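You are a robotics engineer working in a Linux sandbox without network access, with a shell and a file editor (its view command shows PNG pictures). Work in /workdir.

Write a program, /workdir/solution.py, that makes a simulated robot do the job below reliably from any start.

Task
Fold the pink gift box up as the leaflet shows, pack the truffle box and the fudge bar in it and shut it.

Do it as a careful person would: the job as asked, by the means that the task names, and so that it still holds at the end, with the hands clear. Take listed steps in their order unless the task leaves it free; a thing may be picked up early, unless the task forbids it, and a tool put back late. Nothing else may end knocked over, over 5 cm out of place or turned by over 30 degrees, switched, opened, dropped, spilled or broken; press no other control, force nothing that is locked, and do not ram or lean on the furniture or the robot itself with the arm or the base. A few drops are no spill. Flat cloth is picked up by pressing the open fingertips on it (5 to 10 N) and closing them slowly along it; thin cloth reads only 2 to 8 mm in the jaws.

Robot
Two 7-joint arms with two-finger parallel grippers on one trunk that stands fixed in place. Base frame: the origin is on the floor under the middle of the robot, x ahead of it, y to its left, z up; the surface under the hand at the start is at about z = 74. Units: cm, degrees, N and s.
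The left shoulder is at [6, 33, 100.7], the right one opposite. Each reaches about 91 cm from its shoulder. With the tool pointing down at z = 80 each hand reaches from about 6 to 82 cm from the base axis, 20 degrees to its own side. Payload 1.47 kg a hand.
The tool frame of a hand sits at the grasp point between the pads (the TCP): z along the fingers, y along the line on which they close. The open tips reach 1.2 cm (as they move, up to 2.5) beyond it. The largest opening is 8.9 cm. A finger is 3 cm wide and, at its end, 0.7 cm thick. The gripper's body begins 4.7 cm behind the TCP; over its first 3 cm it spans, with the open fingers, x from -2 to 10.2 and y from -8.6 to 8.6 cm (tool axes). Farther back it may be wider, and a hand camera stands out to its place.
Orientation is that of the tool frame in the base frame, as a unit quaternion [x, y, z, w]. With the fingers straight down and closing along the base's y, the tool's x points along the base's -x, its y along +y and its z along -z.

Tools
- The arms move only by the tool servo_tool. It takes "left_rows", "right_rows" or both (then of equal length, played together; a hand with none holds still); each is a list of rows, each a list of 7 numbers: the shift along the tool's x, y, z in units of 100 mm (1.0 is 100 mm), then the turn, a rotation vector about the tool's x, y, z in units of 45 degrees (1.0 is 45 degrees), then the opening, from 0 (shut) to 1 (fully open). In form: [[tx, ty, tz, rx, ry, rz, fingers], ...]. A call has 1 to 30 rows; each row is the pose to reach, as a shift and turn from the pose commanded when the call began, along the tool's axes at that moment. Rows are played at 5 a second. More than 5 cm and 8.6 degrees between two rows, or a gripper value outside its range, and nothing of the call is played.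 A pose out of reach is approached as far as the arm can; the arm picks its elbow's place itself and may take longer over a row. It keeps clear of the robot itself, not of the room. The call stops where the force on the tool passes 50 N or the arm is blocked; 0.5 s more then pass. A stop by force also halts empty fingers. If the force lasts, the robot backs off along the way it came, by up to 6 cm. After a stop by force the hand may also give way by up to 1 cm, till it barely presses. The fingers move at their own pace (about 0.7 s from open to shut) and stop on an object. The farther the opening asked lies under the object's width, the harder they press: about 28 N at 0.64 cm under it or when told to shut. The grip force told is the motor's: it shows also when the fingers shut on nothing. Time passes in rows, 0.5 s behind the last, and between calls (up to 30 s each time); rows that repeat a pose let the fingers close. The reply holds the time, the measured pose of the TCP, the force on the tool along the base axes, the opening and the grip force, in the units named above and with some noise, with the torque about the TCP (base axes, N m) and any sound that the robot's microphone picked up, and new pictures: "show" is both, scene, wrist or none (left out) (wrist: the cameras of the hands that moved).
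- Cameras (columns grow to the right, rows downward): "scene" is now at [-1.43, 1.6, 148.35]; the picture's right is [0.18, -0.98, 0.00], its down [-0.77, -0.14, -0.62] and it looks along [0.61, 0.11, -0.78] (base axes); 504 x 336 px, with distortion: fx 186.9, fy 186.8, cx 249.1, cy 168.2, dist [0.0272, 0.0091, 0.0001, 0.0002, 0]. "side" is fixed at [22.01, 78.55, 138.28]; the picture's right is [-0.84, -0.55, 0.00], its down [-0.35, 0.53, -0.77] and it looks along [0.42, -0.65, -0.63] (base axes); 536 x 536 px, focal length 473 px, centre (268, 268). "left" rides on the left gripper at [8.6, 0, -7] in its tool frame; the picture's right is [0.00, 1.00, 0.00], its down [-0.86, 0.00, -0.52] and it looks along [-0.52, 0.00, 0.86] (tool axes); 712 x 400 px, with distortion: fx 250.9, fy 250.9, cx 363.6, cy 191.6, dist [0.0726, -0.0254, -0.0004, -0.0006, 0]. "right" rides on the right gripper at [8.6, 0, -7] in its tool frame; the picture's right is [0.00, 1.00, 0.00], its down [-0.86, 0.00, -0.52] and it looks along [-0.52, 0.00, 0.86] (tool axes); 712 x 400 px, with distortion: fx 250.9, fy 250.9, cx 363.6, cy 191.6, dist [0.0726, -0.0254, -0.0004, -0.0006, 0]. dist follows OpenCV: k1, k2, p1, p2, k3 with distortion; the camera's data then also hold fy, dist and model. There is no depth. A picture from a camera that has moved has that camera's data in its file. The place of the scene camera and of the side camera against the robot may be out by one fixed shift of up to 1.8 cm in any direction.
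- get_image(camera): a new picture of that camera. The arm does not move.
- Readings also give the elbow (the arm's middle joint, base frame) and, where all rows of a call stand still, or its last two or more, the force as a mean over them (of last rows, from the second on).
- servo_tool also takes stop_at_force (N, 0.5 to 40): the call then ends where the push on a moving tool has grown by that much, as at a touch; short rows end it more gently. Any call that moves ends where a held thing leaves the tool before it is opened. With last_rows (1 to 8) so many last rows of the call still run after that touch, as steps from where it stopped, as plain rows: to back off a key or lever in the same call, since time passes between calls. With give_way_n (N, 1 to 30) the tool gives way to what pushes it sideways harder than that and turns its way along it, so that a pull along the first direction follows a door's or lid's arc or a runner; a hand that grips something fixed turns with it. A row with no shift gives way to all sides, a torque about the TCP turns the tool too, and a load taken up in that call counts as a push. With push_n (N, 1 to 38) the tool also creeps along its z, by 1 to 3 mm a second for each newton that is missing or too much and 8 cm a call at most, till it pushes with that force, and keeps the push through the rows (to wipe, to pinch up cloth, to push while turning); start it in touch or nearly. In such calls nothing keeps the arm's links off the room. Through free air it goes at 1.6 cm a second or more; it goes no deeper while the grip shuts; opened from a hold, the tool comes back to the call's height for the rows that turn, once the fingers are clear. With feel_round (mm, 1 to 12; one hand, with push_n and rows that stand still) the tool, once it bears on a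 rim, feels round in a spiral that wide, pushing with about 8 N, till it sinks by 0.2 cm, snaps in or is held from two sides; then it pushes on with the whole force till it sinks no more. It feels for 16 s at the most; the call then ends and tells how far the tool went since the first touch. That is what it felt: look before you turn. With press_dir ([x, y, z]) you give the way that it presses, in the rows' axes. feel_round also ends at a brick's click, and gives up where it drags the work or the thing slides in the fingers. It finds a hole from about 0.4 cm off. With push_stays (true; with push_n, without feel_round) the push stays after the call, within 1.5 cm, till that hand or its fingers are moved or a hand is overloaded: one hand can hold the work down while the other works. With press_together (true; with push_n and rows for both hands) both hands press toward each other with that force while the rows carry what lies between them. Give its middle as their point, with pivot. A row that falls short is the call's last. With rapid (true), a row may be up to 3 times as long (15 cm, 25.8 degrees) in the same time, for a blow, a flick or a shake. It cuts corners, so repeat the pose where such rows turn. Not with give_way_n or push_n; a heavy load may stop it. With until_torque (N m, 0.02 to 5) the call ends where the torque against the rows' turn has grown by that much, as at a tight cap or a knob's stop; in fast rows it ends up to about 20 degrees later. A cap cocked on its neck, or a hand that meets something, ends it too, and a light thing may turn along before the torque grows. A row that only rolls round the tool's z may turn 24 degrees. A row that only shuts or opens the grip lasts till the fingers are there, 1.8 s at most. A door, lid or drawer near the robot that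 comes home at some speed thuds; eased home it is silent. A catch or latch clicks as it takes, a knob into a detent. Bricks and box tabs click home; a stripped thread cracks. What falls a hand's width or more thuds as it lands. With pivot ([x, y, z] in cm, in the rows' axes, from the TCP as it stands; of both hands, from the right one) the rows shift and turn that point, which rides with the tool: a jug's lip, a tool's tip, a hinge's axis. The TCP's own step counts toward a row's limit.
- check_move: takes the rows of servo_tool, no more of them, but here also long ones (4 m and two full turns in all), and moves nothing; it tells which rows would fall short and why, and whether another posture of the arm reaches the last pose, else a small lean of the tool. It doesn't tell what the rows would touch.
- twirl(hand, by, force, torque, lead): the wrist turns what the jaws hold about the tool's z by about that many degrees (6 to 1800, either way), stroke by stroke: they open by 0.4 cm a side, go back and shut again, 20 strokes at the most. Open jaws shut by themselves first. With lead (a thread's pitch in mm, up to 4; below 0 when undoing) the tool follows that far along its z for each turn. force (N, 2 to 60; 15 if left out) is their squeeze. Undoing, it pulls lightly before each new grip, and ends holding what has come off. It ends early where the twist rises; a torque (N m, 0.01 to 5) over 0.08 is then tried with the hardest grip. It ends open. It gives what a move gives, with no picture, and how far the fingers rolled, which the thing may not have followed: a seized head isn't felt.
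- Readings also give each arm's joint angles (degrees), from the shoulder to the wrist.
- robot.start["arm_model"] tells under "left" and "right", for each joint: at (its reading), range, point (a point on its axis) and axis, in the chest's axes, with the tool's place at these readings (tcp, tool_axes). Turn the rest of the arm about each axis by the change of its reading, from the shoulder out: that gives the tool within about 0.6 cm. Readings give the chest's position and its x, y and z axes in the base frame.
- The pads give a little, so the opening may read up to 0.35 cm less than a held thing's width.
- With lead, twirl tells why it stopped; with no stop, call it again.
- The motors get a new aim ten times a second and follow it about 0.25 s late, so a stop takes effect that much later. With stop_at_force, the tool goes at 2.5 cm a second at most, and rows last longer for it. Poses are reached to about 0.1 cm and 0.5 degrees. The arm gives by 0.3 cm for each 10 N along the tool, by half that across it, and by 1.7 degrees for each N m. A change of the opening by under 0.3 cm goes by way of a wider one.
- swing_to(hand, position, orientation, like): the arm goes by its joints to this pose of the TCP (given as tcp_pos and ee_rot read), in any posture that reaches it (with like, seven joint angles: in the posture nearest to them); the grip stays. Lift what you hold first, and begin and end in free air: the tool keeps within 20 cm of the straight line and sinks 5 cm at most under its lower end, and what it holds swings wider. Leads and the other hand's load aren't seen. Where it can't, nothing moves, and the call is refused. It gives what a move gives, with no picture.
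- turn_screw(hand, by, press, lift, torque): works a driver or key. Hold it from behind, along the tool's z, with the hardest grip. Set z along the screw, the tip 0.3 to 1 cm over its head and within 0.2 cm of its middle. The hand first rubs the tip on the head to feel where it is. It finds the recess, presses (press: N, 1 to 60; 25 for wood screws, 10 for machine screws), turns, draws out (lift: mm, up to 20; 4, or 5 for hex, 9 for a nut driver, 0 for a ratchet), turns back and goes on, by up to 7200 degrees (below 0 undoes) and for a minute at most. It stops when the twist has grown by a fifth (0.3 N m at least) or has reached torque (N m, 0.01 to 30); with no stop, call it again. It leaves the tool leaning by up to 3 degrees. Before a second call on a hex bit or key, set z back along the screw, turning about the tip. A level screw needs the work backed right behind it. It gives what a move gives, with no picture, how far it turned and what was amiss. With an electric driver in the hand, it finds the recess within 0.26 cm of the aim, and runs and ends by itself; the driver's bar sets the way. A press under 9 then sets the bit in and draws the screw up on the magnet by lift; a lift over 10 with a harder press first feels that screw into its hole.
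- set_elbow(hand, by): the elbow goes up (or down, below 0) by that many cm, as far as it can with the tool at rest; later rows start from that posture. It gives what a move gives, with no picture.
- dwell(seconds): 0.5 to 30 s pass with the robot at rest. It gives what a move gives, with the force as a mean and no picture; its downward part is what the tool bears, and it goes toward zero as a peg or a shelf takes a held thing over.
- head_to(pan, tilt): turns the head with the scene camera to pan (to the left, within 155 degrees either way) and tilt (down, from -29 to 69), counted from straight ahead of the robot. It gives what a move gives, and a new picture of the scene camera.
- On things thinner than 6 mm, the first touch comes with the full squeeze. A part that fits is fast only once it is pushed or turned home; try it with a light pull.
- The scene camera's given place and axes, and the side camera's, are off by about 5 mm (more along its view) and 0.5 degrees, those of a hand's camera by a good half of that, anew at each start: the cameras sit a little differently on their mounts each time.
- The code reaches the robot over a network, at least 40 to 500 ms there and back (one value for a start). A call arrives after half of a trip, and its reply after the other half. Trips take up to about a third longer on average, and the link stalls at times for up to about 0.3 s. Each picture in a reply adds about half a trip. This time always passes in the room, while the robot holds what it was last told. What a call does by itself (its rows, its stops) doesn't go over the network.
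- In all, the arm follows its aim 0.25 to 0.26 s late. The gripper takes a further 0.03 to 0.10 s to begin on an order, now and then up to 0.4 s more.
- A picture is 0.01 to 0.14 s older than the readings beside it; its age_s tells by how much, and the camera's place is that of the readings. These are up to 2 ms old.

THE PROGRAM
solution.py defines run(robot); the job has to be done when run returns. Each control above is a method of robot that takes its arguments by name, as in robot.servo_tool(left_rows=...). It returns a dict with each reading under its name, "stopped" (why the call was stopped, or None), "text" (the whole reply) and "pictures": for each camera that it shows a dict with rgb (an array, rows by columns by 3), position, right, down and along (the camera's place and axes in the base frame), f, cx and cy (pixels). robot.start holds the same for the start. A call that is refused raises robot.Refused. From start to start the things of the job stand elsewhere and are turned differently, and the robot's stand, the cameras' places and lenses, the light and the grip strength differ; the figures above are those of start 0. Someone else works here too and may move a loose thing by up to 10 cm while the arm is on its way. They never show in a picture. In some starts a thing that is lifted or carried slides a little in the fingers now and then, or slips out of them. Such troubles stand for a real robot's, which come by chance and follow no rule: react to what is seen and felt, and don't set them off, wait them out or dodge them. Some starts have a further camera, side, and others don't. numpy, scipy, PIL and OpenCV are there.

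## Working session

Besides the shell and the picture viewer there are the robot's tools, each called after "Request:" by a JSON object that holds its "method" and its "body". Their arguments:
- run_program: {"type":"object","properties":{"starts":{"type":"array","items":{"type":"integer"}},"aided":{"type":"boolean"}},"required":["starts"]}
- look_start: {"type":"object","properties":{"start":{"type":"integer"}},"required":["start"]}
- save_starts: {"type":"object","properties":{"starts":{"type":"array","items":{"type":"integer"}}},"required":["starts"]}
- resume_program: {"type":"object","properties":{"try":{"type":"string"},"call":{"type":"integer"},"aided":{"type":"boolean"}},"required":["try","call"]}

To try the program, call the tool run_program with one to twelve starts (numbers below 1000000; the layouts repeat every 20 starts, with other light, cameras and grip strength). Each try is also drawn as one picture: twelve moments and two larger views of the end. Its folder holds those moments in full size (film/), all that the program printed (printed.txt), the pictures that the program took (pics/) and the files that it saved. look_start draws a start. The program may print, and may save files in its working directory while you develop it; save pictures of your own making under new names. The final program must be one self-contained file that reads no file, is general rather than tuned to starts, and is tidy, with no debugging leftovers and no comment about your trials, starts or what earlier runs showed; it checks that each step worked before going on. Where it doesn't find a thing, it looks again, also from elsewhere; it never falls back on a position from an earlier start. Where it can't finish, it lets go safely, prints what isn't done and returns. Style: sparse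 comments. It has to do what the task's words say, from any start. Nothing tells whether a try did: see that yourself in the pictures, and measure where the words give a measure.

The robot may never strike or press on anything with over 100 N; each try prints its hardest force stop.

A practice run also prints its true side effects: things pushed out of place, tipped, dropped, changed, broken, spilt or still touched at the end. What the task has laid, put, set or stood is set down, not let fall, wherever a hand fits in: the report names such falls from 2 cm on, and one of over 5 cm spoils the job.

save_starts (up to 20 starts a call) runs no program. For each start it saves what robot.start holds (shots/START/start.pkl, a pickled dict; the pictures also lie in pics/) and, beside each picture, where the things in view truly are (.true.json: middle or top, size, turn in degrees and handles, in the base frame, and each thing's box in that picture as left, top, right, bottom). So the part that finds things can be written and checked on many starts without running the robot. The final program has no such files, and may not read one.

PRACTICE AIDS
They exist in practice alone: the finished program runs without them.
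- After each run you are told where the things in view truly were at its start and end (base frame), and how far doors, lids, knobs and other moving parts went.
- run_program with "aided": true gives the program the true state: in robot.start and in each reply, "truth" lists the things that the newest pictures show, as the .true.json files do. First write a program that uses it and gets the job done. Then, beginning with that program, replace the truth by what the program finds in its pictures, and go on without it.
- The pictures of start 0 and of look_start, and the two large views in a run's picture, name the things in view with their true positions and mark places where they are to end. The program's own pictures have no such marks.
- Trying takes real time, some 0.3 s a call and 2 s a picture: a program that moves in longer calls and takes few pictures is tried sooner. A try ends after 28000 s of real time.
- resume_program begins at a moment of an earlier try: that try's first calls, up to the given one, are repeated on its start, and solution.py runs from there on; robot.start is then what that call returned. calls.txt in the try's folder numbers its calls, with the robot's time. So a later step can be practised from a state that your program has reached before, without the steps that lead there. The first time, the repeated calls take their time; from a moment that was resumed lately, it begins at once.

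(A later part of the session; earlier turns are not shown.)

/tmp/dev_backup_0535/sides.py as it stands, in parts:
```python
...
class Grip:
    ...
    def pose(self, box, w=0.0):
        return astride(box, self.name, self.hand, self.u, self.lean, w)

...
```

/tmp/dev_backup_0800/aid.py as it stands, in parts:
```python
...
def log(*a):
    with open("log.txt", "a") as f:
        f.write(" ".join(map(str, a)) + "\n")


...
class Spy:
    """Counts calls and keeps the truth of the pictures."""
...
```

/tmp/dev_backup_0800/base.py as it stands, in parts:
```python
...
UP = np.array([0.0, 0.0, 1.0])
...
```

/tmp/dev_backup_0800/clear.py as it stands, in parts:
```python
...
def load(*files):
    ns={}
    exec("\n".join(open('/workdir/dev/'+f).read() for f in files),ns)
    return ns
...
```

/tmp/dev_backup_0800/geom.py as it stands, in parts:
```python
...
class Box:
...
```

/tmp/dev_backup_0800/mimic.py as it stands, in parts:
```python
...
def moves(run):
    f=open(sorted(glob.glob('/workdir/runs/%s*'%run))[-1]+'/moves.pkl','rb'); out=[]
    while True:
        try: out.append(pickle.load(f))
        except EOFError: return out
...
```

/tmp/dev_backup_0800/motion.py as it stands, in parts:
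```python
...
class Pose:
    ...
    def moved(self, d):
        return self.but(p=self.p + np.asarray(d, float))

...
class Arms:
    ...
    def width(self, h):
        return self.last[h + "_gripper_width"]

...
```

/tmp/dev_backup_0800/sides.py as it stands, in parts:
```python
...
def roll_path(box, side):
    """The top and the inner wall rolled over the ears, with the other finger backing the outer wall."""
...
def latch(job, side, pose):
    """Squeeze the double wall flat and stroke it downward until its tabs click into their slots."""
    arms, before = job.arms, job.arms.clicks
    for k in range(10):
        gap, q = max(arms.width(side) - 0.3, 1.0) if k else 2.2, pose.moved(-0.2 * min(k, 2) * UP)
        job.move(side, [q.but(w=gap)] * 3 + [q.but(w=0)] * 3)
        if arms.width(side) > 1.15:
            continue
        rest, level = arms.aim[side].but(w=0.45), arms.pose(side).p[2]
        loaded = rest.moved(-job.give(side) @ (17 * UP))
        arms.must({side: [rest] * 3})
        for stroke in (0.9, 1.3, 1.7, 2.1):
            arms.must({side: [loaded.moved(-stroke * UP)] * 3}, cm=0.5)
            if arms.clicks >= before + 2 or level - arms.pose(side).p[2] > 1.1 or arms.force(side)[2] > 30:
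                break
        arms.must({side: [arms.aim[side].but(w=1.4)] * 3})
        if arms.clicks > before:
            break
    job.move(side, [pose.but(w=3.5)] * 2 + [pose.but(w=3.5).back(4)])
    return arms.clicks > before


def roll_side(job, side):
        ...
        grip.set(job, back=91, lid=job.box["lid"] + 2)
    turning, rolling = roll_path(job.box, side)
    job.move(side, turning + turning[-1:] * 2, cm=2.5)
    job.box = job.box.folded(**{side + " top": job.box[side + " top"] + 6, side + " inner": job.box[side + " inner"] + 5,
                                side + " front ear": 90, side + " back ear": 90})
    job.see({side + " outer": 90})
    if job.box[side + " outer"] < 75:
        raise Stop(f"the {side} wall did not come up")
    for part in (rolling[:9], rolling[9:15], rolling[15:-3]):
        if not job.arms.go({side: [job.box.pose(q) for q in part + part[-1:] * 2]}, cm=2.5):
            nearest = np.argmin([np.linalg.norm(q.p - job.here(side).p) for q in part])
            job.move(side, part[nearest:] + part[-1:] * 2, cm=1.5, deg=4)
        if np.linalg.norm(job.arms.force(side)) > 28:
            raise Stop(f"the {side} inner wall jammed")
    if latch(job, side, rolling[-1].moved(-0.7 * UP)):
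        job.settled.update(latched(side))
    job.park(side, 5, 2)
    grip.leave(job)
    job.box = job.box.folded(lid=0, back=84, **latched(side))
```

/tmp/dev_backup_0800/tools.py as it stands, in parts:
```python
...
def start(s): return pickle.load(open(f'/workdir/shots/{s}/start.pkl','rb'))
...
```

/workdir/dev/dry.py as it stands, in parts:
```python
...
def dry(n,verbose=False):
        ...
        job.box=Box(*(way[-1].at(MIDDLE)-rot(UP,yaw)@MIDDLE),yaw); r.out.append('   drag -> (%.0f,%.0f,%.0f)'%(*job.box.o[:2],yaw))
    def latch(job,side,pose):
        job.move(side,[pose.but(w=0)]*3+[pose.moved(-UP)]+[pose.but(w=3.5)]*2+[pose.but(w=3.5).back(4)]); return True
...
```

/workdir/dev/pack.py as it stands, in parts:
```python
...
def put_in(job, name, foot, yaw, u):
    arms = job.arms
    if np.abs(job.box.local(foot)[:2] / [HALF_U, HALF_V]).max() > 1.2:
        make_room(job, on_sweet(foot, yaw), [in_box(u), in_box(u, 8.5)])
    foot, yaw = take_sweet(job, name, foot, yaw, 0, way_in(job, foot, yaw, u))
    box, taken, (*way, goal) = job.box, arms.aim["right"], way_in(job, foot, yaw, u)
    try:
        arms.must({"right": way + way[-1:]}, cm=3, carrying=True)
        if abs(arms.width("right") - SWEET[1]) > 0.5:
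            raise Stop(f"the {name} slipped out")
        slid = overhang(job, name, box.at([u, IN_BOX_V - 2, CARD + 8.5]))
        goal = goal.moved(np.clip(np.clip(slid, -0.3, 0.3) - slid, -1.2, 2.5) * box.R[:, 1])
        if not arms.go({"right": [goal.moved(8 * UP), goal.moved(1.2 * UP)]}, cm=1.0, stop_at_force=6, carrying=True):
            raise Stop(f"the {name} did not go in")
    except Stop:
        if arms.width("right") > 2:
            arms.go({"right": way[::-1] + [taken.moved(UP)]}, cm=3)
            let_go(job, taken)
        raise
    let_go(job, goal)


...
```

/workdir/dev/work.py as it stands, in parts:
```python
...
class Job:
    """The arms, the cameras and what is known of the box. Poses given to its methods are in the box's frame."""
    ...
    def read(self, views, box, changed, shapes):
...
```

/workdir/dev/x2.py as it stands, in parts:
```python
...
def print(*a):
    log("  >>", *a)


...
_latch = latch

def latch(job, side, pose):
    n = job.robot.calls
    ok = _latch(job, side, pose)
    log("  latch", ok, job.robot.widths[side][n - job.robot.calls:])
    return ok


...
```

```bash
cd /workdir/dev; cat kin.py; python3 - <<'E'
import pickle,numpy as np
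m=pickle.load(open('/workdir/shots/7/start.pkl','rb'))['arm_model']['left']; print(m['range'])
f=open('/workdir/runs/064_start28/moves.pkl','rb')
for i in range(30):
    c,n,k,r=pickle.load(f)
    if c in (19,20,21,31,32,33): print(c,r['left_tcp_pos'],r['left_joint angles'],r['left_wrist_force'],r['stopped'])
E
```

```text
POSTURE = np.array([0, 0.3, 1.0, 0, 0.3, 0, 0])
LEVER = np.array([1, 1, 1, 20, 20, 20.0])
WRIST = 24.7


class Chain:
    def __init__(self, start, hand):
        m = start["arm_model"][hand]
        o, C = np.array(start["chest position"], float), np.array(start["chest axes"], float).T
        self.q0 = np.radians(m["at"])
        self.lo, self.hi = np.radians(m["range"]).T
        self.points = o + np.array(m["point"]) @ C.T
        self.axes = np.array([unit(a) for a in m["axis"]]) @ C.T
        self.tcp = o + C @ np.array(m["tcp"])
        self.tool = Rot.from_matrix(C @ np.array(m["tool_axes"]).T).as_matrix()
        self.shoulder = self.points[0]

    def forward(self, q):
        turns = Rot.from_rotvec(self.axes * (q - self.q0)[:, None]).as_matrix()
        R, t = np.eye(3), np.zeros(3)
        points, axes = np.empty((7, 3)), np.empty((7, 3))
        for i in range(7):
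            points[i], axes[i] = R @ self.points[i] + t, R @ self.axes[i]
            R = R @ turns[i]
            t = points[i] - R @ self.points[i]
        p = R @ self.tcp + t
        return p, R @ self.tool, np.vstack([np.cross(axes, p - points).T, axes.T]), points

    def solve(self, pose, q, steps=40, pull=0.25):
        q = np.array(q, float)
        mid, half = (self.lo + self.hi) / 2, (self.hi - self.lo) / 2
        for _ in range(steps):
            p, R, J, _ = self.forward(q)
            err = np.r_[pose.p - p, Rot.from_matrix(pose.R @ R.T).as_rotvec()] * LEVER
            J = J * LEVER[:, None]
            inverse = J.T @ np.linalg.inv(J @ J.T + 0.5 * np.eye(6))
            step = inverse @ (err * min(1.0, 12 / max(np.linalg.norm(err), 1e-9)))
            if pull:
                slope = POSTURE * q + 3 * ((q - mid) / half) ** 9 / half
                step -= pull * (slope - np.linalg.pinv(J) @ (J @ slope))
            q = np.clip(q + np.clip(step, -0.4, 0.4), self.lo, self.hi)
        p, R, _, _ = self.forward(q)
        miss = np.linalg.norm(pose.p - p) + angle_between(R, pose.R) / 3
        return q, miss, float(POSTURE @ q ** 2 / 2 + 0.3 * np.sum(((q - mid) / half) ** 10))

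    def posture(self, pose):
        d = pose.p - WRIST * pose.R[:, 2] - self.shoulder
        first = np.arctan2(d[1], d[0]) * np.sign(self.axes[0][2])
        found = [self.solve(pose, np.r_[first, np.radians([25, 0, 110, 0, 50, roll])]) for roll in (-110, 0, 110)]
        return min(found, key=lambda f: 10 * max(f[1] - 0.1, 0) + f[2])

    def swivels(self, pose):
        """Postures for this pose with the elbow turned to either side, and how far the joints go for each."""
        found = [(0.0, self.posture(pose)[0])]
        for sign in (-1, 1):
            q, way = found[0][1], sign * np.array([1.0, 0, -1, 0, 0, 0, 0])
            for k in range(1, 15):
                free = np.linalg.svd(self.forward(q)[2])[2][-1]
                way = free * np.sign(free @ way)
                q = self.solve(pose, q + 0.15 * way, 2, 0)[0]
                found += [(0.15 * k, q)] * (k % 2 == 0)
        return found

    def roughness(self, q, poses, work):
        """How badly the arm follows poses from a posture, moving its joints as little as it can; work indexes those in touch."""
        total = 0.0
        for k, pose in enumerate(poses):
            last, (q, miss, odd) = q, self.solve(pose, q, 3, 0)
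            total += 5 * max(0, miss - 0.1)
            if k in work:
                _, _, J, points = self.forward(q)
                ease, elbow = np.linalg.svd(J * LEVER[:, None], compute_uv=False)[-1], points[3] - self.shoulder
                cramped = max(0, 14 - elbow[2]) + max(0, abs(elbow[1]) - 21)
                total += np.sum(((q - last) / 0.3) ** 4) + max(0, 3.5 - ease) ** 2 / 2 + (odd + cramped) / len(work)
        return total + odd / 2

    def strain(self, points, along):
        """By how much the wrist is too far out or too near the robot, with the tool at these points."""
        wrist = points - WRIST * along
        d = wrist - self.shoulder
        far = np.hypot(d @ along, np.linalg.norm(np.cross(d, along), axis=-1) - 7.6)
        near = np.minimum(np.linalg.norm(d[:, :2], axis=1), wrist[:, 0] + 2)
        return np.maximum(0, far - 58) ** 2 / 8 + np.maximum(0, 27 - near) / 2
[[-175.0, 175.0], [-116.0, 118.0], [-175.0, 175.0], [-3.0, 181.0], [-175.0, 175.0], [-95.0, 178.0], [-175.0, 175.0]]
19 [51.69, 28.31, 77.12] [-6.5, 20.7, 2.9, 127.8, 42.6, 41.7, -128.6] [0.9, 0.2, 6.9] None
20 [30.07, 23.54, 77.1] [-0.8, -12.0, 10.1, 169.9, 62.8, 33.3, -137.7] [0.2, 5.6, 14.9] None
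21 [30.24, 23.38, 83.22] [-4.9, -29.2, 9.6, 170.3, 47.0, 47.4, -121.7] [0.9, 0.5, -0.7] None
31 [60.38, 34.28, 77.14] [-14.1, 34.1, 4.1, 105.7, 33.5, 50.5, -124.7] [0.2, 1.0, 6.5] None
32 [29.19, 31.96, 77.1] [-19.6, -12.4, 5.3, 169.6, 47.0, 39.6, -145.7] [3.0, 6.2, 14.0] None
33 [29.18, 31.94, 77.1] [-19.6, -12.3, 5.3, 169.6, 47.0, 39.7, -145.7] [2.9, 5.0, 14.2] None
```

```bash
cd /workdir/dev; python3 - <<'E'
import pickle
f=open('/workdir/runs/064_start28/sees.pkl','rb'); o=[]
try:
    while 1: o.append(pickle.load(f))
except EOFError: pass
print(type(o[-1]), [str(x)[:200] for x in o[-2]] if not isinstance(o[-2],dict) else {k:str(v)[:200] for k,v in o[-2].items()})
E
grep -n "sees.pkl" -B6 -A3 aid.py; cat mk; sed -n 20,125p motion.py
```

```text
113-    try:
114-        return _see(job, *a, **k)
115-    finally:
116-        true = compare(job, old, sys._getframe(1).f_code.co_name + " " + " ".join(job.notes))
117-        RECORD.append(dict(call=job.robot.calls, old=(old.o, old.yaw, old.angles), args=(a, k), shots=job.shots, true=(true.o, true.yaw, true.angles),
118-                           got=(job.box.o, job.box.yaw, job.box.angles), mounts=job.mounts, casts=job.casts, settled=set(job.settled), T=dict(job.robot.T)))
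119:        pickle.dump(RECORD, open("sees.pkl", "wb"))
120-
121-
122-def read(job, views, *a):
#!/bin/bash
cd /workdir/dev; printf "\n\nUNTIL = ${1:-99}\n" > /tmp/until.py
./build.sh base.py kin.py motion.py geom.py eyes.py table.py work.py grips.py walls.py sides.py pack.py lid.py main.py aid.py x2.py /tmp/until.py $2
    def towards(self, other, s):
        turn = Rot.from_matrix(self.R.T @ other.R).as_rotvec()
        return Pose(self.p + s * (other.p - self.p), self.R @ Rot.from_rotvec(s * turn).as_matrix(),
                    self.w + s * (other.w - self.w))


class Arms:
    def __init__(self, robot):
        self.robot, self.last, self.clicks = robot, robot.start, 0
        self.chain = {h: Chain(robot.start, h) for h in HANDS}
        self.aim = {h: self.pose(h) for h in HANDS}

    def pose(self, h):
        r = self.last
        return Pose(r[h + "_tcp_pos"], Rot.from_quat(r[h + "_ee_rot"]).as_matrix(), r[h + "_gripper_width"])

    def width(self, h):
        return self.last[h + "_gripper_width"]

    def force(self, h):
        return np.array(self.last.get(h + "_mean force", self.last[h + "_wrist_force"]), float)

    def joints(self, h):
        return np.array(self.last[h + "_joint angles"], float)

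    def resync(self, h):
        self.aim[h] = self.pose(h).but(w=self.aim[h].w)

    def rows(self, h, poses):
        a = self.aim[h]
        return [[*map(float, a.R.T @ (q.p - a.p) / 10),
                 *map(float, np.degrees(Rot.from_matrix(a.R.T @ q.R).as_rotvec()) / 45),
                 float(np.clip(q.w / MAX_OPEN, 0, 1))] for q in poses]

    def densify(self, paths, cm, deg):
        n = max(len(v) for v in paths.values())
        paths = {h: list(v) + [v[-1]] * (n - len(v)) for h, v in paths.items()}
        out = {h: [] for h in paths}
        prev = {h: self.aim[h] for h in paths}
        for i in range(n):
            parts = max(max(np.linalg.norm(v[i].p - prev[h].p) / cm, angle_between(prev[h].R, v[i].R) / deg)
                        for h, v in paths.items())
            parts = max(1, int(np.ceil(parts - 1e-6)))
            for h, v in paths.items():
                out[h] += [prev[h].towards(v[i], (k + 1) / parts) for k in range(parts)]
                prev[h] = v[i]
        return out

    def play(self, paths, **options):
        self.last = self.robot.servo_tool(**{h + "_rows": self.rows(h, v) for h, v in paths.items()}, **options)
        self.aim.update({h: v[-1] for h, v in paths.items()})
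        self.clicks += str(self.last.get("heard", "")).count("click")

    def trim(self, h):
        """In free air, the measured pose shows how far the robot's own aim has drifted from the one kept here."""
        if np.linalg.norm(self.force(h)) < 1.5:
            pose = self.pose(h).but(w=self.aim[h].w)
            self.aim[h] = self.aim[h].towards(pose, 0.4 if np.linalg.norm(pose.p - self.aim[h].p) < 0.45 else 1)

    def short(self, h):
        miss = np.linalg.norm(self.pose(h).p - self.aim[h].p) + angle_between(self.pose(h).R, self.aim[h].R) / 4
        return h + " hand out of reach" in self.last["text"] and miss > 1.2

    def go(self, paths, cm=4.5, deg=8.0, carrying=False, **options):
        """Follow the paths; False where the move was stopped or fell short."""
        dense, elbows = self.densify({h: [v] if isinstance(v, Pose) else v for h, v in paths.items()}, cm, deg), [8]
        while len(next(iter(dense.values()))):
            n = min(30, len(next(iter(dense.values()))))
            while n > 1 and any(angle_between(self.aim[h].R, q.R) > 150 for h, v in dense.items() for q in v[:n]):
                n -= 1
            resting = {h: [q] for h, q in self.aim.items()}
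            self.play({h: v[:n] for h, v in dense.items()}, **options)
            stopped, text, short = self.last["stopped"] or "", self.last["text"], list(filter(self.short, dense))
            if not (stopped or short):
                dense = {h: v[n:] for h, v in dense.items()}
                continue
            for h in HANDS if stopped else short:
                self.resync(h)
            row = re.search(r"row (\d+)", stopped or text[text.index("out of reach"):])
            if row and "held thing left" in stopped and not carrying:
                n = int(row.group(1))
            elif row and not stopped and "robot's body" in text and elbows:
                n, self.last = int(row.group(1)) - 1, self.robot.set_elbow(hand=short[0], by=elbows.pop())
            else:
                return False
            dense = self.densify({**resting, **{h: v[n:] or v[-1:] for h, v in dense.items()}}, cm, deg)
        for h in paths:
            self.trim(h)
        return True

    def must(self, paths, **options):
        if not self.go(paths, **options):
            raise Stop(f"the {' or '.join(paths)} hand was held up")

    def swing(self, h, pose, like=None):
        goal = dict(hand=h, position=pose.p.tolist(), orientation=Rot.from_matrix(pose.R).as_quat().tolist())
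        for wish in (dict(like=np.degrees(self.chain[h].posture(pose)[0] if like is None else like).tolist()), {}):
            with suppress(self.robot.Refused):
                self.last = self.robot.swing_to(**goal, **wish)
                self.aim[h] = pose.but(w=self.aim[h].w)
                if self.last["stopped"]:
                    self.resync(h)
                break
        self.must({h: [pose] * 2})

    def prepare(self, h, path, after=()):Traceback (most recent call last):
  File "<stdin>", line 6, in <module>
IndexError: list index out of range
```

```bash
cd /workdir/dev; cat > x3.py <<'E'


def run(robot):
    s = [s for s in pickle.load(open("/workdir/runs/064_start28/states.pkl", "rb")) if s["step"] == 5][0]
    spy = Spy(robot, 211)
    spy.start = {**spy.start, **s["model"]}
    job = Job(spy)
    got = [r for r in pickle.load(open("/workdir/runs/064_start28/sees.pkl", "rb")) if r["call"] == 208][0]["got"]
    job.box = Box(*got[0], got[1], got[2])
    rolling = roll_path(job.box, "right")[1]
    job.arms.aim["right"] = job.box.pose(rolling[-4])
    log(job.arms.aim["right"].p, job.arms.pose("right").p)
    latch(job, "right", rolling[-1].moved(-0.7 * UP))
E
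python3 - <<'E'
s=open('/workdir/dev/sides.py').read()
s=s.replace("    for k in range(10):\n        gap, q = max(arms.width(side) - 0.3, 1.0) if k else 2.2,","    for k in range(20):\n        gap, q = max(arms.width(side) - 0.05, 1.0) if k else 2.2,")
open('/workdir/dev/sides.py','w').write(s)
E
./mk 99 x3.py
```

```text
(no output)
```

Request:
{"method": "resume_program", "body": {"try": "064_start28", "call": 211, "aided": true}}

```text
start 28: the program ran to its end; ended at 451 s after 11 calls; force stops 0; side effects: gift lid is still touched; gift left dust is still touched; picture: runs/065_start28/film.png
truly, at the start (base frame, cm): pink gift box middle [43.6, 17.2, 74.1], turned -126.0 degrees; truffle box middle [53.4, -16.3, 76.1], turned 90.0 degrees; pink gift box inside top [43.9, 16.9, 74.3], turned -126.0 degrees; fudge bar middle [42.4, -16.9, 76.1], turned 96.0 degrees; marble slab middle [47.9, -16.6, 74.6], turned 93.0 degrees; pink gift box right lid wing middle [52.2, -4.2, 74.1], turned to 0.0 degrees (shut 90.0, open 0.0); pink gift box right back ear middle [43.4, 0.6, 74.1], turned to 0.0 degrees (shut 90.0, open 0.0); pink gift box front wall middle [35.7, 23.0, 74.1], turned to 0.0 degrees (shut 90.0, open 0.0); pink gift box back wall middle [51.5, 11.3, 74.1], turned to -0.0 degrees (shut 90.0, open 0.0); pink gift box right inner wall middle [31.2, 0.3, 74.1], turned to 0.0 degrees (shut 90.0, open 0.0); pink gift box right outer wall middle [35.3, 5.9, 74.1], turned to 0.0 degrees (shut 90.0, open 0.0); pink gift box right wall top middle [33.2, 3.1, 74.1], turned to 0.0 degrees (shut 90.0, open 0.0); pink gift box left outer wall middle [51.9, 28.4, 74.1], turned to 0.0 degrees (shut 90.0, open 0.0); pink gift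 box right front ear middle [27.8, 12.0, 74.1], turned to -0.0 degrees (shut 90.0, open 0.0); pink gift box left front ear middle [43.8, 33.8, 74.1], turned to -0.0 degrees (shut 90.0, open 0.0); pink gift box left back ear middle [59.4, 22.3, 74.1], turned to 0.0 degrees (shut 90.0, open 0.0)
truly, at the end (base frame, cm): pink gift box middle [47.0, 20.8, 74.1], turned -88.0 degrees; truffle box middle [53.4, -16.3, 76.1], turned 90.0 degrees; pink gift box inside top [47.4, 20.8, 74.3], turned -88.0 degrees; fudge bar middle [42.4, -16.9, 76.1], turned 96.0 degrees; pink gift box left lid wing middle [52.7, 33.0, 87.1], turned to 1.1 degrees (shut 90.0, open 0.0); pink gift box right front ear middle [43.3, 10.1, 77.5], turned to 89.5 degrees (shut 90.0, open 0.0); pink gift box right wall top middle [47.3, 10.2, 80.5], turned to 82.5 degrees (shut 90.0, open 0.0); pink gift box right inner wall middle [47.2, 10.6, 77.4], turned to 96.8 degrees (shut 90.0, open 0.0); pink gift box right outer wall middle [47.3, 9.9, 77.3], turned to 89.6 degrees (shut 90.0, open 0.0); pink gift box right back ear middle [50.9, 10.4, 77.2], turned to 89.6 degrees (shut 90.0, open 0.0); pink gift box front wall middle [40.0, 20.5, 77.3], turned to 84.3 degrees (shut 90.0, open 0.0); pink gift box lid middle [53.1, 20.9, 86.9], turned to 5.5 degrees (shut 90.0, open 0.0); pink gift box right lid wing middle [53.4, 8.9, 87.1], turned to 0.1 degrees (shut 90.0, open 0.0); pink gift box left back ear middle [50.3, 31.6, 77.2], turned to 85.3 degrees (shut 90.0, open 0.0); pink gift box left inner wall middle [46.4, 39.4, 80.5], turned to 1.2 degrees (shut 90.0, open 0.0); pink gift box tuck flap middle [52.3, 20.9, 96.2], turned to 0.8 degrees (shut 90.0, open 0.0)
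truly, parts that move: pink gift box right lid wing turns from 90 (shut) to 0 (open) degrees: 0 at the start, 0 to 0.1 on the way, 0.1 at the end; pink gift box right back ear turns from 90 (shut) to 0 (open) degrees: 0 at the start, -1.6 to 135.3 on the way, 89.6 at the end; pink gift box front wall turns from 90 (shut) to 0 (open) degrees: 0 at the start, 0 to 157.4 on the way, 84.3 at the end; pink gift box back wall turns from 90 (shut) to 0 (open) degrees: -0 at the start, -0 to 135.8 on the way, 88 at the end; pink gift box right inner wall turns from 90 (shut) to 0 (open) degrees: 0 at the start, 0 to 109.4 on the way, 96.8 at the end; pink gift box right outer wall turns from 90 (shut) to 0 (open) degrees: 0 at the start, 0 to 91 on the way, 89.6 at the end; pink gift box right wall top turns from 90 (shut) to 0 (open) degrees: 0 at the start, 0 to 98.2 on the way, 82.5 at the end; pink gift box left outer wall turns from 90 (shut) to 0 (open) degrees: 0 at the start, -0.8 to 89.9 on the way, 43.7 at the end
```

```bash
cd /workdir/runs; d=$(ls -d */ | tail -1); cat $d/log.txt | cut -c1-200; sed -E "s/servo play<latch<latch//; s/, '[-0-9 ]+'//g" $d/trace.txt | cut -c1-130
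```

```text
[45.36 11.18 79.61] [45.45 11.27 79.75]
   ! [220] heard: click, click
  latch True [2.19, 2.21, 2.0, 2.01, 1.78, 1.65, 0.97, 0.93, 0.99, 1.42, 3.52]
212 429.8  [('l', 0, 0.31, [-1.18, 0.07, 4.35]), ('r', 6, 2.19, [1.05, 2.72, 7.06])]
213 431.8  [('l', 0, 0.31, [-0.88, -1.05, 4.35]), ('r', 6, 2.21, [1.39, 2.13, 1.92])]
214 434.1  [('l', 0, 0.31, [-0.64, -1.11, 4.2]), ('r', 6, 2.0, [0.69, 0.66, 1.35])]
215 436.2  [('l', 0, 0.31, [-0.35, -0.32, 4.14]), ('r', 6, 2.01, [0.14, -0.77, 0.73])]
216 438.2  [('l', 0, 0.31, [-0.18, 0.04, 3.88]), ('r', 6, 1.78, [-0.45, -1.21, 0.87])]
217 440.3  [('l', 0, 0.31, [-0.3, 0.44, 3.97]), ('r', 6, 1.65, [-0.34, -1.46, 0.6])]
218 443.1  [('l', 0, 0.31, [0.2, 1.01, 4.04]), ('r', 6, 0.97, [-0.51, -2.28, 1.9])]
219 444.9  [('l', 0, 0.28, [0.42, 2.16, 4.07]), ('r', 3, 0.93, [-0.13, -1.08, -0.15])]
220 447.0  [('l', 0, 0.34, [0.68, 1.82, 3.51]), ('r', 7, 0.99, [1.75, -1.94, 19.94])]
221 449.3  [('l', 0, 0.28, [0.42, 1.31, 4.06]), ('r', 3, 1.42, [-0.2, 0.24, 0.21])]
222 450.8  [('l', 0, 0.3, [-0.7, 1.3, 4.3]), ('r', 3, 3.52, [-0.1, 0.1, 0.0])]
```

```bash
cd /workdir/dev; python3 - <<'E'
s=open('/workdir/dev/sides.py').read()
s=s.replace("max(arms.width(side) - 0.05, 1.0) if k else 2.2","max(arms.width(side) - (0.05 if k % 3 else 0.3), 1.0) if k else 2.2")
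s=s.replace("def latch(job, side, pose):","def latch(job, side, pose, before):").replace("    arms, before = job.arms, job.arms.clicks\n    for k in range(20)","    arms = job.arms\n    for k in range(20)")
s=s.replace("    for part in (rolling[:9], rolling[9:15], rolling[15:-3]):","    clicks = job.arms.clicks\n    for part in (rolling[:9], rolling[9:15], rolling[15:-3]):")
s=s.replace("latch(job, side, rolling[-1].moved(-0.7 * UP)):","latch(job, side, rolling[-1].moved(-0.7 * UP), clicks):")
open('/workdir/dev/sides.py','w').write(s)
s=open('x2.py').read()
s=s.replace("def latch(job, side, pose):","def latch(job, side, *a):").replace("_latch(job, side, pose)","_latch(job, side, *a)")
open('x2.py','w').write(s)
E
grep -n "def latch" -A3 dry.py | cut -c1-160; sed -i 's/def latch(job,side,pose)/def latch(job,side,pose,before)/; s/saved\[.latch.\](job,side,pose)/saved["latch"](job,side,pose,before)/' dry.py; ./mk; OMP_NUM_THREADS=1 timeout 200 python3 dry.py 7 2>&1| tail -3
```

```text
115:    def latch(job,side,pose):
116-        job.move(side,[pose.but(w=0)]*3+[pose.moved(-UP)]+[pose.but(w=3.5)]*2+[pose.but(w=3.5).back(4)]); return True
117-    inside={}
118-    def find_sweet(job,hand,name,near,reach):
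== 7 edge 28 wall 86 t=658 calls 231 0(48,18,-86) 1(47,14,0) 2(51,14,0) 3(47,18,-90) 7(52,15,-75)
   53 park<park_both<raise_back: NEAR r:body 1.4
```

Request:
{"method": "run_program", "body": {"starts": [27,35,36,34], "aided": true}}

```text
start 27: the program ran to its end; ended at 763 s after 363 calls; force stops 1, the hardest at 50 N; side effects: none; picture: runs/066_start27/film.png
truly, at the start (base frame, cm): pink gift box middle [48.2, 17.1, 74.1], turned -87.0 degrees; truffle box middle [61.8, -11.3, 76.1], turned 131.0 degrees; pink gift box inside top [48.6, 17.2, 74.3], turned -87.0 degrees; fudge bar middle [54.0, -19.0, 76.1], turned 138.0 degrees; pink gift box front wall middle [38.4, 16.6, 74.1], turned to 0.0 degrees (shut 90.0, open 0.0); pink gift box left front ear middle [37.7, 30.0, 74.1], turned to -0.0 degrees (shut 90.0, open 0.0); pink gift box left outer wall middle [47.4, 31.1, 74.1], turned to 0.0 degrees (shut 90.0, open 0.0); pink gift box right inner wall middle [49.5, -3.7, 74.1], turned to 0.0 degrees (shut 90.0, open 0.0); marble slab middle [57.9, -15.2, 74.6], turned 135.0 degrees; pink gift box back wall middle [58.0, 17.7, 74.1], turned to -0.0 degrees (shut 90.0, open 0.0); pink gift box right front ear middle [39.4, 3.1, 74.1], turned to -0.0 degrees (shut 90.0, open 0.0); pink gift box right wall top middle [49.3, -0.3, 74.1], turned to 0.0 degrees (shut 90.0, open 0.0); pink gift box left wall top middle [47.2, 34.6, 74.1], turned to 0.0 degrees (shut 90.0, open 0.0); pink gift box right outer wall middle [49.0, 3.2, 74.1], turned to 0.0 degrees (shut 90.0, open 0.0); pink gift box left back ear middle [57.1, 31.2, 74.1], turned to 0.0 degrees (shut 90.0, open 0.0); pink gift box left inner wall middle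 [47.0, 38.0, 74.1], turned to 0.0 degrees (shut 90.0, open 0.0)
truly, at the end (base frame, cm): pink gift box middle [52.4, 15.1, 74.1], turned -75.0 degrees; truffle box middle [52.1, 18.3, 75.2], turned -165.0 degrees; pink gift box inside top [52.8, 15.2, 74.3], turned -75.0 degrees; fudge bar middle [53.7, 12.3, 75.2], turned 15.0 degrees; pink gift box left wall top middle [49.7, 25.3, 80.5], turned to 79.4 degrees (shut 90.0, open 0.0); pink gift box right wall top middle [55.2, 5.0, 80.5], turned to 80.4 degrees (shut 90.0, open 0.0); marble slab middle [57.9, -15.2, 74.6], turned 135.0 degrees; pink gift box right front ear middle [51.5, 4.0, 77.3], turned to 89.6 degrees (shut 90.0, open 0.0); pink gift box left outer wall middle [49.6, 25.6, 77.3], turned to 89.6 degrees (shut 90.0, open 0.0); pink gift box left back ear middle [53.2, 26.2, 77.1], turned to 89.6 degrees (shut 90.0, open 0.0); pink gift box left lid wing middle [49.9, 24.5, 77.9], turned to 89.0 degrees (shut 90.0, open 0.0); pink gift box left inner wall middle [49.8, 24.9, 77.5], turned to 99.9 degrees (shut 90.0, open 0.0); pink gift box right outer wall middle [55.2, 4.7, 77.3], turned to 89.6 degrees (shut 90.0, open 0.0); pink gift box left front ear middle [46.0, 24.3, 77.3], turned to 89.6 degrees (shut 90.0, open 0.0); pink gift box right lid wing middle [55.0, 5.7, 77.9], turned to 89.0 degrees (shut 90.0, open 0.0); pink gift box right inner wall middle [55.1, 5.3, 77.5], turned to 98.9 degrees (shut 90.0, open 0.0)
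truly, parts that move: pink gift box front wall turns from 90 (shut) to 0 (open) degrees: 0 at the start, 0 to 155.7 on the way, 87.2 at the end; pink gift box left front ear turns from 90 (shut) to 0 (open) degrees: -0 at the start, -58.5 to 165.7 on the way, 89.6 at the end; pink gift box left outer wall turns from 90 (shut) to 0 (open) degrees: 0 at the start, -0.6 to 90.5 on the way, 89.6 at the end; pink gift box right inner wall turns from 90 (shut) to 0 (open) degrees: 0 at the start, -0.1 to 110.3 on the way, 98.9 at the end; pink gift box back wall turns from 90 (shut) to 0 (open) degrees: -0 at the start, -0 to 136.3 on the way, 90.7 at the end; pink gift box right front ear turns from 90 (shut) to 0 (open) degrees: -0 at the start, -58.5 to 164.5 on the way, 89.6 at the end; pink gift box right wall top turns from 90 (shut) to 0 (open) degrees: 0 at the start, 0 to 97.2 on the way, 80.4 at the end; pink gift box left wall top turns from 90 (shut) to 0 (open) degrees: 0 at the start, -0.2 to 91 on the way, 79.4 at the end

start 35: the program ran to its end; ended at 782 s after 341 calls; force stops 0; side effects: none; picture: runs/066_start35/film.png
truly, at the start (base frame, cm): pink gift box middle [47.9, 7.0, 74.1], turned -73.0 degrees; truffle box middle [63.1, -40.0, 76.1], turned 32.0 degrees; pink gift box inside top [48.2, 7.1, 74.3], turned -73.0 degrees; fudge bar middle [56.7, -31.0, 76.1], turned 39.0 degrees; marble slab middle [59.9, -35.5, 74.6], turned 36.0 degrees; pink gift box right inner wall middle [53.8, -13.0, 74.1], turned to 0.0 degrees (shut 90.0, open 0.0); pink gift box left outer wall middle [43.8, 20.4, 74.1], turned to 0.0 degrees (shut 90.0, open 0.0); pink gift box front wall middle [38.5, 4.2, 74.1], turned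 to 0.0 degrees (shut 90.0, open 0.0); pink gift box left front ear middle [34.7, 17.2, 74.1], turned to -0.0 degrees (shut 90.0, open 0.0); pink gift box left wall top middle [42.8, 23.8, 74.1], turned to 0.0 degrees (shut 90.0, open 0.0); pink gift box right wall top middle [52.9, -9.7, 74.1], turned to 0.0 degrees (shut 90.0, open 0.0); pink gift box back wall middle [57.3, 9.8, 74.1], turned to -0.0 degrees (shut 90.0, open 0.0); pink gift box left back ear middle [53.3, 22.7, 74.1], turned to 0.0 degrees (shut 90.0, open 0.0); pink gift box left inner wall middle [41.9, 27.1, 74.1], turned to 0.0 degrees (shut 90.0, open 0.0); pink gift box right outer wall middle [51.9, -6.4, 74.1], turned to 0.0 degrees (shut 90.0, open 0.0); pink gift box right front ear middle [42.4, -8.7, 74.1], turned to -0.0 degrees (shut 90.0, open 0.0)
truly, at the end (base frame, cm): pink gift box middle [51.1, 13.2, 74.1], turned -74.0 degrees; truffle box middle [50.1, 16.2, 75.2], turned 16.0 degrees; pink gift box inside top [51.5, 13.3, 74.3], turned -74.0 degrees; fudge bar middle [52.6, 10.1, 75.2], turned -163.0 degrees; pink gift box left wall top middle [48.2, 23.3, 80.5], turned to 79.6 degrees (shut 90.0, open 0.0); pink gift box right wall top middle [54.0, 3.1, 80.5], turned to 80.9 degrees (shut 90.0, open 0.0); pink gift box right front ear middle [50.3, 2.0, 77.3], turned to 89.6 degrees (shut 90.0, open 0.0); pink gift box left outer wall middle [48.1, 23.6, 77.3], turned to 89.6 degrees (shut 90.0, open 0.0); pink gift box left lid wing middle [48.4, 22.5, 77.9], turned to 89.0 degrees (shut 90.0, open 0.0); pink gift box left inner wall middle [48.3, 22.9, 77.5], turned to 99.7 degrees (shut 90.0, open 0.0); pink gift box right outer wall middle [54.1, 2.7, 77.3], turned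 to 89.6 degrees (shut 90.0, open 0.0); pink gift box right lid wing middle [53.7, 3.8, 77.9], turned to 89.0 degrees (shut 90.0, open 0.0); pink gift box left front ear middle [44.5, 22.2, 77.3], turned to 89.6 degrees (shut 90.0, open 0.0); pink gift box right inner wall middle [53.9, 3.4, 77.5], turned to 98.4 degrees (shut 90.0, open 0.0); pink gift box right back ear middle [57.4, 4.1, 77.1], turned to 89.6 degrees (shut 90.0, open 0.0); pink gift box lid middle [51.1, 13.2, 80.2], turned to 90.8 degrees (shut 90.0, open 0.0)
truly, parts that move: pink gift box right inner wall turns from 90 (shut) to 0 (open) degrees: 0 at the start, 0 to 109.3 on the way, 98.4 at the end; pink gift box left outer wall turns from 90 (shut) to 0 (open) degrees: 0 at the start, -1 to 90.4 on the way, 89.6 at the end; pink gift box front wall turns from 90 (shut) to 0 (open) degrees: 0 at the start, 0 to 154.7 on the way, 87.2 at the end; pink gift box left front ear turns from 90 (shut) to 0 (open) degrees: -0 at the start, -55.6 to 167.5 on the way, 89.6 at the end; pink gift box left wall top turns from 90 (shut) to 0 (open) degrees: 0 at the start, -0.3 to 91.5 on the way, 79.6 at the end; pink gift box right wall top turns from 90 (shut) to 0 (open) degrees: 0 at the start, -0.2 to 98.7 on the way, 80.9 at the end; pink gift box back wall turns from 90 (shut) to 0 (open) degrees: -0 at the start, -0 to 136.9 on the way, 91.2 at the end; pink gift box left back ear turns from 90 (shut) to 0 (open) degrees: 0 at the start, -2.8 to 133.4 on the way, 89.6 at the end

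start 36: the program ran to its end; ended at 716 s after 368 calls; force stops 0; side effects: none; picture: runs/066_start36/film.png
truly, at the start (base frame, cm): pink gift box middle [39.5, 12.0, 74.1], turned -55.0 degrees; truffle box middle [55.5, -29.9, 76.1], turned 146.0 degrees; pink gift box inside top [39.8, 12.2, 74.3], turned -55.0 degrees; fudge bar middle [49.8, -39.3, 76.1], turned 152.0 degrees; pink gift box front wall middle [31.5, 6.4, 74.1], turned to 0.0 degrees (shut 90.0, open 0.0); pink gift box right outer wall middle [47.6, 0.6, 74.1], turned to 0.0 degrees (shut 90.0, open 0.0); pink gift box right front ear middle [39.4, -4.6, 74.1], turned to -0.0 degrees (shut 90.0, open 0.0); pink gift box back wall middle [47.5, 17.7, 74.1], turned to -0.0 degrees (shut 90.0, open 0.0); pink gift box right wall top middle [49.6, -2.3, 74.1], turned to 0.0 degrees (shut 90.0, open 0.0); pink gift box right back ear middle [55.2, 6.6, 74.1], turned to 0.0 degrees (shut 90.0, open 0.0); marble slab middle [52.7, -34.6, 74.6], turned 149.0 degrees; pink gift box left outer wall middle [31.4, 23.4, 74.1], turned to 0.0 degrees (shut 90.0, open 0.0); pink gift box left front ear middle [23.8, 17.4, 74.1], turned to -0.0 degrees (shut 90.0, open 0.0); pink gift box right inner wall middle [51.6, -5.1, 74.1], turned to 0.0 degrees (shut 90.0, open 0.0); pink gift box left wall top middle [29.4, 26.3, 74.1], turned to 0.0 degrees (shut 90.0, open 0.0); pink gift box left back ear middle [39.6, 28.6, 74.1], turned to 0.0 degrees (shut 90.0, open 0.0)
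truly, at the end (base frame, cm): pink gift box middle [51.4, 12.9, 74.1], turned -75.0 degrees; truffle box middle [50.7, 15.8, 75.2], turned 15.0 degrees; pink gift box inside top [51.8, 13.0, 74.3], turned -75.0 degrees; fudge bar middle [52.5, 9.8, 75.2], turned -164.0 degrees; pink gift box left wall top middle [48.6, 23.1, 80.5], turned to 79.9 degrees (shut 90.0, open 0.0); pink gift box right wall top middle [54.1, 2.8, 80.5], turned to 81.1 degrees (shut 90.0, open 0.0); pink gift box right front ear middle [50.5, 1.8, 77.3], turned to 89.6 degrees (shut 90.0, open 0.0); pink gift box left outer wall middle [48.5, 23.4, 77.3], turned to 89.6 degrees (shut 90.0, open 0.0); pink gift box left back ear middle [52.1, 24.0, 77.1], turned to 89.6 degrees (shut 90.0, open 0.0); pink gift box left lid wing middle [48.8, 22.3, 77.9], turned to 89.0 degrees (shut 90.0, open 0.0); pink gift box left inner wall middle [48.7, 22.7, 77.5], turned to 99.3 degrees (shut 90.0, open 0.0); pink gift box right outer wall middle [54.2, 2.5, 77.3], turned to 89.6 degrees (shut 90.0, open 0.0); pink gift box right lid wing middle [53.9, 3.5, 77.9], turned to 89.0 degrees (shut 90.0, open 0.0); pink gift box left front ear middle [45.0, 22.1, 77.3], turned to 89.6 degrees (shut 90.0, open 0.0); pink gift box right inner wall middle [54.0, 3.1, 77.5], turned to 98.2 degrees (shut 90.0, open 0.0); pink gift box right back ear middle [57.6, 3.7, 77.1], turned to 89.6 degrees (shut 90.0, open 0.0)
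truly, parts that move: pink gift box front wall turns from 90 (shut) to 0 (open) degrees: 0 at the start, 0 to 158.5 on the way, 87.8 at the end; pink gift box right outer wall turns from 90 (shut) to 0 (open) degrees: 0 at the start, 0 to 90.4 on the way, 89.6 at the end; pink gift box right front ear turns from 90 (shut) to 0 (open) degrees: -0 at the start, -69 to 163.1 on the way, 89.6 at the end; pink gift box back wall turns from 90 (shut) to 0 (open) degrees: -0 at the start, -0 to 136.8 on the way, 91.2 at the end; pink gift box right wall top turns from 90 (shut) to 0 (open) degrees: 0 at the start, 0 to 98.2 on the way, 81.1 at the end; pink gift box right back ear turns from 90 (shut) to 0 (open) degrees: 0 at the start, -2.6 to 132.7 on the way, 89.6 at the end; pink gift box left outer wall turns from 90 (shut) to 0 (open) degrees: 0 at the start, -0.6 to 90.7 on the way, 89.6 at the end; pink gift box left front ear turns from 90 (shut) to 0 (open) degrees: -0 at the start, -69 to 167.1 on the way, 89.6 at the end

start 34: the program ran to its end; ended at 764 s after 357 calls; force stops 1, the hardest at 50 N; side effects: none; picture: runs/066_start34/film.png
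truly, at the start (base frame, cm): pink gift box middle [46.5, 26.8, 74.1], turned -115.0 degrees; truffle box middle [48.3, -12.8, 76.1], turned 172.0 degrees; pink gift box inside top [46.9, 26.6, 74.3], turned -115.0 degrees; fudge bar middle [47.3, -23.8, 76.1], turned 178.0 degrees; marble slab middle [47.8, -18.3, 74.6], turned 175.0 degrees; pink gift box right inner wall middle [37.7, 7.8, 74.1], turned to 0.0 degrees (shut 90.0, open 0.0); pink gift box right wall top middle [39.2, 10.9, 74.1], turned to 0.0 degrees (shut 90.0, open 0.0); pink gift box left front ear middle [43.4, 43.1, 74.1], turned to -0.0 degrees (shut 90.0, open 0.0); pink gift box right back ear middle [49.6, 10.5, 74.1], turned to 0.0 degrees (shut 90.0, open 0.0); pink gift box right outer wall middle [40.6, 14.1, 74.1], turned to 0.0 degrees (shut 90.0, open 0.0); pink gift box right lid wing middle [59.2, 7.6, 74.1], turned to 0.0 degrees (shut 90.0, open 0.0); pink gift box right front ear middle [32.1, 18.6, 74.1], turned to -0.0 degrees (shut 90.0, open 0.0); pink gift box left inner wall middle [55.3, 45.8, 74.1], turned to 0.0 degrees (shut 90.0, open 0.0); pink gift box left wall top middle [53.8, 42.6, 74.1], turned to 0.0 degrees (shut 90.0, open 0.0)
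truly, at the end (base frame, cm): pink gift box middle [51.8, 13.3, 74.1], turned -74.0 degrees; truffle box middle [51.5, 16.7, 75.2], turned 15.0 degrees; pink gift box inside top [52.2, 13.4, 74.3], turned -74.0 degrees; fudge bar middle [52.9, 10.4, 75.2], turned -164.0 degrees; pink gift box left wall top middle [48.9, 23.4, 80.5], turned to 81.1 degrees (shut 90.0, open 0.0); marble slab middle [47.8, -18.3, 74.6], turned 175.0 degrees; pink gift box right wall top middle [54.7, 3.1, 80.5], turned to 81.8 degrees (shut 90.0, open 0.0); pink gift box right front ear middle [50.9, 2.0, 77.5], turned to 89.5 degrees (shut 90.0, open 0.0); pink gift box left outer wall middle [48.8, 23.7, 77.3], turned to 89.6 degrees (shut 90.0, open 0.0); pink gift box left back ear middle [52.4, 24.3, 77.1], turned to 89.6 degrees (shut 90.0, open 0.0); pink gift box left lid wing middle [49.1, 22.6, 77.9], turned to 89.0 degrees (shut 90.0, open 0.0); pink gift box left inner wall middle [49.0, 23.0, 77.5], turned to 98.2 degrees (shut 90.0, open 0.0); pink gift box left front ear middle [45.1, 22.3, 77.5], turned to 89.6 degrees (shut 90.0, open 0.0); pink gift box right outer wall middle [54.8, 2.8, 77.3], turned to 89.6 degrees (shut 90.0, open 0.0); pink gift box right lid wing middle [54.5, 3.9, 77.9], turned to 89.0 degrees (shut 90.0, open 0.0); pink gift box right inner wall middle [54.6, 3.5, 77.4], turned to 97.5 degrees (shut 90.0, open 0.0)
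truly, parts that move: pink gift box right inner wall turns from 90 (shut) to 0 (open) degrees: 0 at the start, 0 to 109.7 on the way, 97.5 at the end; pink gift box right wall top turns from 90 (shut) to 0 (open) degrees: 0 at the start, -0.1 to 97.3 on the way, 81.8 at the end; pink gift box left front ear turns from 90 (shut) to 0 (open) degrees: -0 at the start, -60.6 to 161.1 on the way, 89.6 at the end; pink gift box right back ear turns from 90 (shut) to 0 (open) degrees: 0 at the start, -2.3 to 137.5 on the way, 89.6 at the end; pink gift box right outer wall turns from 90 (shut) to 0 (open) degrees: 0 at the start, 0 to 90.4 on the way, 89.6 at the end; pink gift box right lid wing turns from 90 (shut) to 0 (open) degrees: 0 at the start, -0.4 to 90 on the way, 89 at the end; pink gift box right front ear turns from 90 (shut) to 0 (open) degrees: -0 at the start, -60.6 to 163.9 on the way, 89.5 at the end; pink gift box left inner wall turns from 90 (shut) to 0 (open) degrees: 0 at the start, 0 to 109.5 on the way, 98.2 at the end
```

```bash
cd /workdir/dev; cat > ls4 <<'E'
#!/bin/bash
for d in $(ls /workdir/runs | grep "^$1"); do ./lf $d | grep -E "^==|>>|latch|overh|stopped|refused|thud|DONE|FAIL|#9" | grep -v "held thing left"; done
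E
chmod +x ls4; ./ls4 066
```

```text
== 066_start27
   ! [20] stopped in row 30 (left hand): the force on the tool passed its limit at 50 N (the readings are from after the stop)
  latch True [2.09, 0.93, 0.93, 0.97, 1.39, 3.49]
  latch True [2.29, 1.87, 0.94, 0.94, 0.97, 1.37, 3.48]
  overhang -0.4 true [-0.   0.   0.3]
  overhang -0.1 true [-0.1 -0.   0.2]
#9 shutting the lid @312 t=628 (52,15,-75)
DONE @363 t=762 real=913 cpu=57
== 066_start34
   ! [31] stopped in row 26 (left hand): the force on the tool passed its limit at 50 N (the readings are from after the stop)
  latch True [2.29, 2.05, 0.9, 0.9, 0.97, 1.36, 3.47]
  latch True [2.25, 0.91, 0.91, 0.96, 1.42, 3.52]
  overhang -0.1 true [0.2 0.2 0.1]
  overhang 0.1 true [0.  0.  0.2]
#9 shutting the lid @306 t=630 (51,13,-75)
DONE @357 t=763 real=890 cpu=56
== 066_start35
  latch True [2.11, 0.92, 0.92, 0.96, 1.34, 3.53]
  latch True [1.67, 0.98, 0.98, 0.98, 1.42, 3.52]
  overhang -0.4 true [-0.2 -0.3  0.3]
  overhang -0.2 true [-0.3 -0.1  0.2]
#9 shutting the lid @280 t=620 (50,13,-89)
DONE @341 t=781 real=904 cpu=53
== 066_start36
  latch True [2.36, 2.2, 0.94, 0.94, 0.94, 1.36, 3.45]
  latch True [2.27, 1.91, 0.95, 0.95, 0.95, 1.37, 3.45]
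  overhang 0.5 true [-0.3  0.6  0.1]
  >> packing the fudge bar: the right hand was held up
  overhang -0.3 true [-0.1 -0.1  0.2]
#9 shutting the lid @307 t=573 (50,14,-87)
DONE @368 t=716 real=850 cpu=55
```

```bash
cd /workdir/dev; cat > mv.py <<'E'
import pickle,sys,numpy as np
from scipy.spatial.transform import Rotation as Rot
def load(d):
    f=open('/workdir/runs/'+d+'/moves.pkl','rb'); o=[]
    try:
        while 1: o.append(pickle.load(f))
    except EOFError: return o
if __name__=='__main__':
    a,b=int(sys.argv[2]),int(sys.argv[3])
    for c,n,k,r in load(sys.argv[1]):
        if a<=c<=b:
            for h in ('left','right'):
                if h+'_rows' in k or k.get('hand')==h: print(c,h[0],len(k.get(h+'_rows',())),r[h+'_tcp_pos'],np.round(Rot.from_quat(r[h+'_ee_rot']).as_matrix()[:,2],2),np.round(r[h+'_joint angles']).astype(int),r[h+'_gripper_width'],r[h+'_wrist_force'],(r['stopped'] or '')[:40])
E
python3 mv.py 066_start27 19 21; python3 mv.py 066_start34 30 32; ./lf 066_start27 | sed -n 2,6p; ./lf 066_start34 | sed -n 2,7p; ./lf 066_start36 | sed -n '/^#8/,/^#9/p'
```

```text
19 l 5 [67.94, 30.55, 77.11] [ 0.01 -0.47 -0.89] [ -14   46   10   87   26   54 -113] 0.02 [-0.4, 1.1, 6.8] 
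19 r 5 [39.45, 3.03, 77.11] [ 0.19  0.43 -0.88] [  31   21   23  133   87   -1 -104] 0.02 [0.2, 0.4, 7.7] 
20 l 30 [37.57, 40.39, 76.85] [ 0.01 -0.47 -0.88] [ -35    7    9  148   36   44 -146] 0.02 [-0.2, -1.4, 2.5] stopped in row 30 (left hand): the force
20 r 30 [57.61, 5.74, 77.15] [ 0.19  0.43 -0.88] [ 36  38   0 104  48  18 -74] 0.02 [0.7, 0.6, 1.9] stopped in row 30 (left hand): the force
21 l 4 [37.89, 40.44, 83.44] [ 0.01 -0.46 -0.89] [ -35   -4    8  147   31   55 -139] 0.02 [-1.0, 0.6, -0.1] 
21 r 4 [57.71, 6.17, 83.54] [ 0.19  0.43 -0.88] [ 40  31  -4 105  41  25 -65] 0.02 [-0.4, 0.4, -0.1] 
30 l 5 [60.43, 43.37, 77.1] [ 0.09 -0.46 -0.88] [ -24   35    5  104   33   50 -123] 0.03 [1.6, 0.9, 6.8] 
30 r 5 [41.86, 8.37, 77.13] [ 0.24  0.41 -0.88] [ 33  27  20 133  27  -7 -40] 0.01 [-0.6, -1.4, 7.3] 
31 l 27 [35.49, 31.78, 76.85] [ 0.09 -0.46 -0.89] [ -23   -3   13  161   56   35 -139] 0.03 [-0.8, 0.5, 2.6] stopped in row 26 (left hand): the force
31 r 27 [67.47, 7.31, 76.88] [ 0.23  0.41 -0.88] [ 23  53  11  81  15  23 -46] 0.01 [0.5, -0.3, 0.7] stopped in row 26 (left hand): the force
32 l 4 [35.74, 31.75, 83.57] [ 0.09 -0.46 -0.89] [ -25  -18   12  161   44   48 -126] 0.03 [-0.7, -0.4, 0.5] 
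32 r 4 [67.46, 7.66, 83.48] [ 0.23  0.41 -0.88] [ 24  46  10  81  14  29 -43] 0.01 [-0.5, -0.6, 0.3] 
#1 folding the front wall up @13 t=15 (48,17,-86)
   ! [20] stopped in row 30 (left hand): the force on the tool passed its limit at 50 N (the readings are from after the stop)
  drag 48/565 w323? 631/668 w4 [25 t=41]  moved [4.6, 2.5] -34.5 | err 0.02 0.02 0.2 
  drag 499/534 w2 [34 t=61]  moved [-2.0, 1.1] -7.4 | err -0.06 0.02 0.1 
  approach 224/259 w6 [40 t=72]  | err 0.03 -0.07 -0.0 
#1 folding the front wall up @13 t=18 (47,27,-115)
  drag 113/595 w74? 636/760 w4 [24 t=44]  moved [0.1, 4.3] -8.3 | err 0.10 0.00 0.2 
   ! [31] stopped in row 26 (left hand): the force on the tool passed its limit at 50 N (the readings are from after the stop)
  drag 518/615 w2 [35 t=67]  moved [0.4, 2.0] 0.8 | err -0.09 0.12 0.2 
  approach 216/262 w6 [41 t=78]  | err 0.01 0.01 0.0 
  scoop_front 105/143 w8 [47 t=86]  | err 0.04 0.03 -0.0 
#8 packing the fudge bar @259 t=495 (49,14,-87)
  pack 268/275 w20 [261 t=495]  | err 0.04 0.06 0.4 
  fudge bar [263] at [53.2 -2.4  0.6] err [-0.2 -0.  -0.6] 0 tilt 0
  fudge bar [270] at [53.2 -2.6  0.6] err [-0.1  0.1 -0.6] 0 tilt 0
  fudge bar [272] at [53.2 -2.6  0.6] err [-0.   0.1 -0.6] 0 tilt 0
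   ! [276] stopped in row 13 (right hand): the held thing left the tool
  >> packing the fudge bar: the right hand was held up
  attempt 614/641 w15 [283 t=530]  | err 0.03 -0.05 0.4 
  pack 266/274 w17 [285 t=530]  | err 0.04 0.09 0.4 
  fudge bar [287] at [41.8 -3.   0.6] err [-0.2 -0.1 -0.5] 0 tilt 12
  fudge bar [292] at [41.9 -3.1  0.6] err [-0.1  0.1 -0.5] -0 tilt 12
  fudge bar [294] at [41.9 -3.   0.6] err [-0.2  0.1 -0.5] 0 tilt 12
  overhang -0.3 true [-0.1 -0.1  0.2]
  pack 89/89 w4 [303 t=564]  | err 0.24 0.12 0.1 
  fudge bar [304] at [3.2 0.6 0.3] err [-0.1  0.2  0. ] 0 tilt 0
#9 shutting the lid @307 t=573 (50,14,-87)
```

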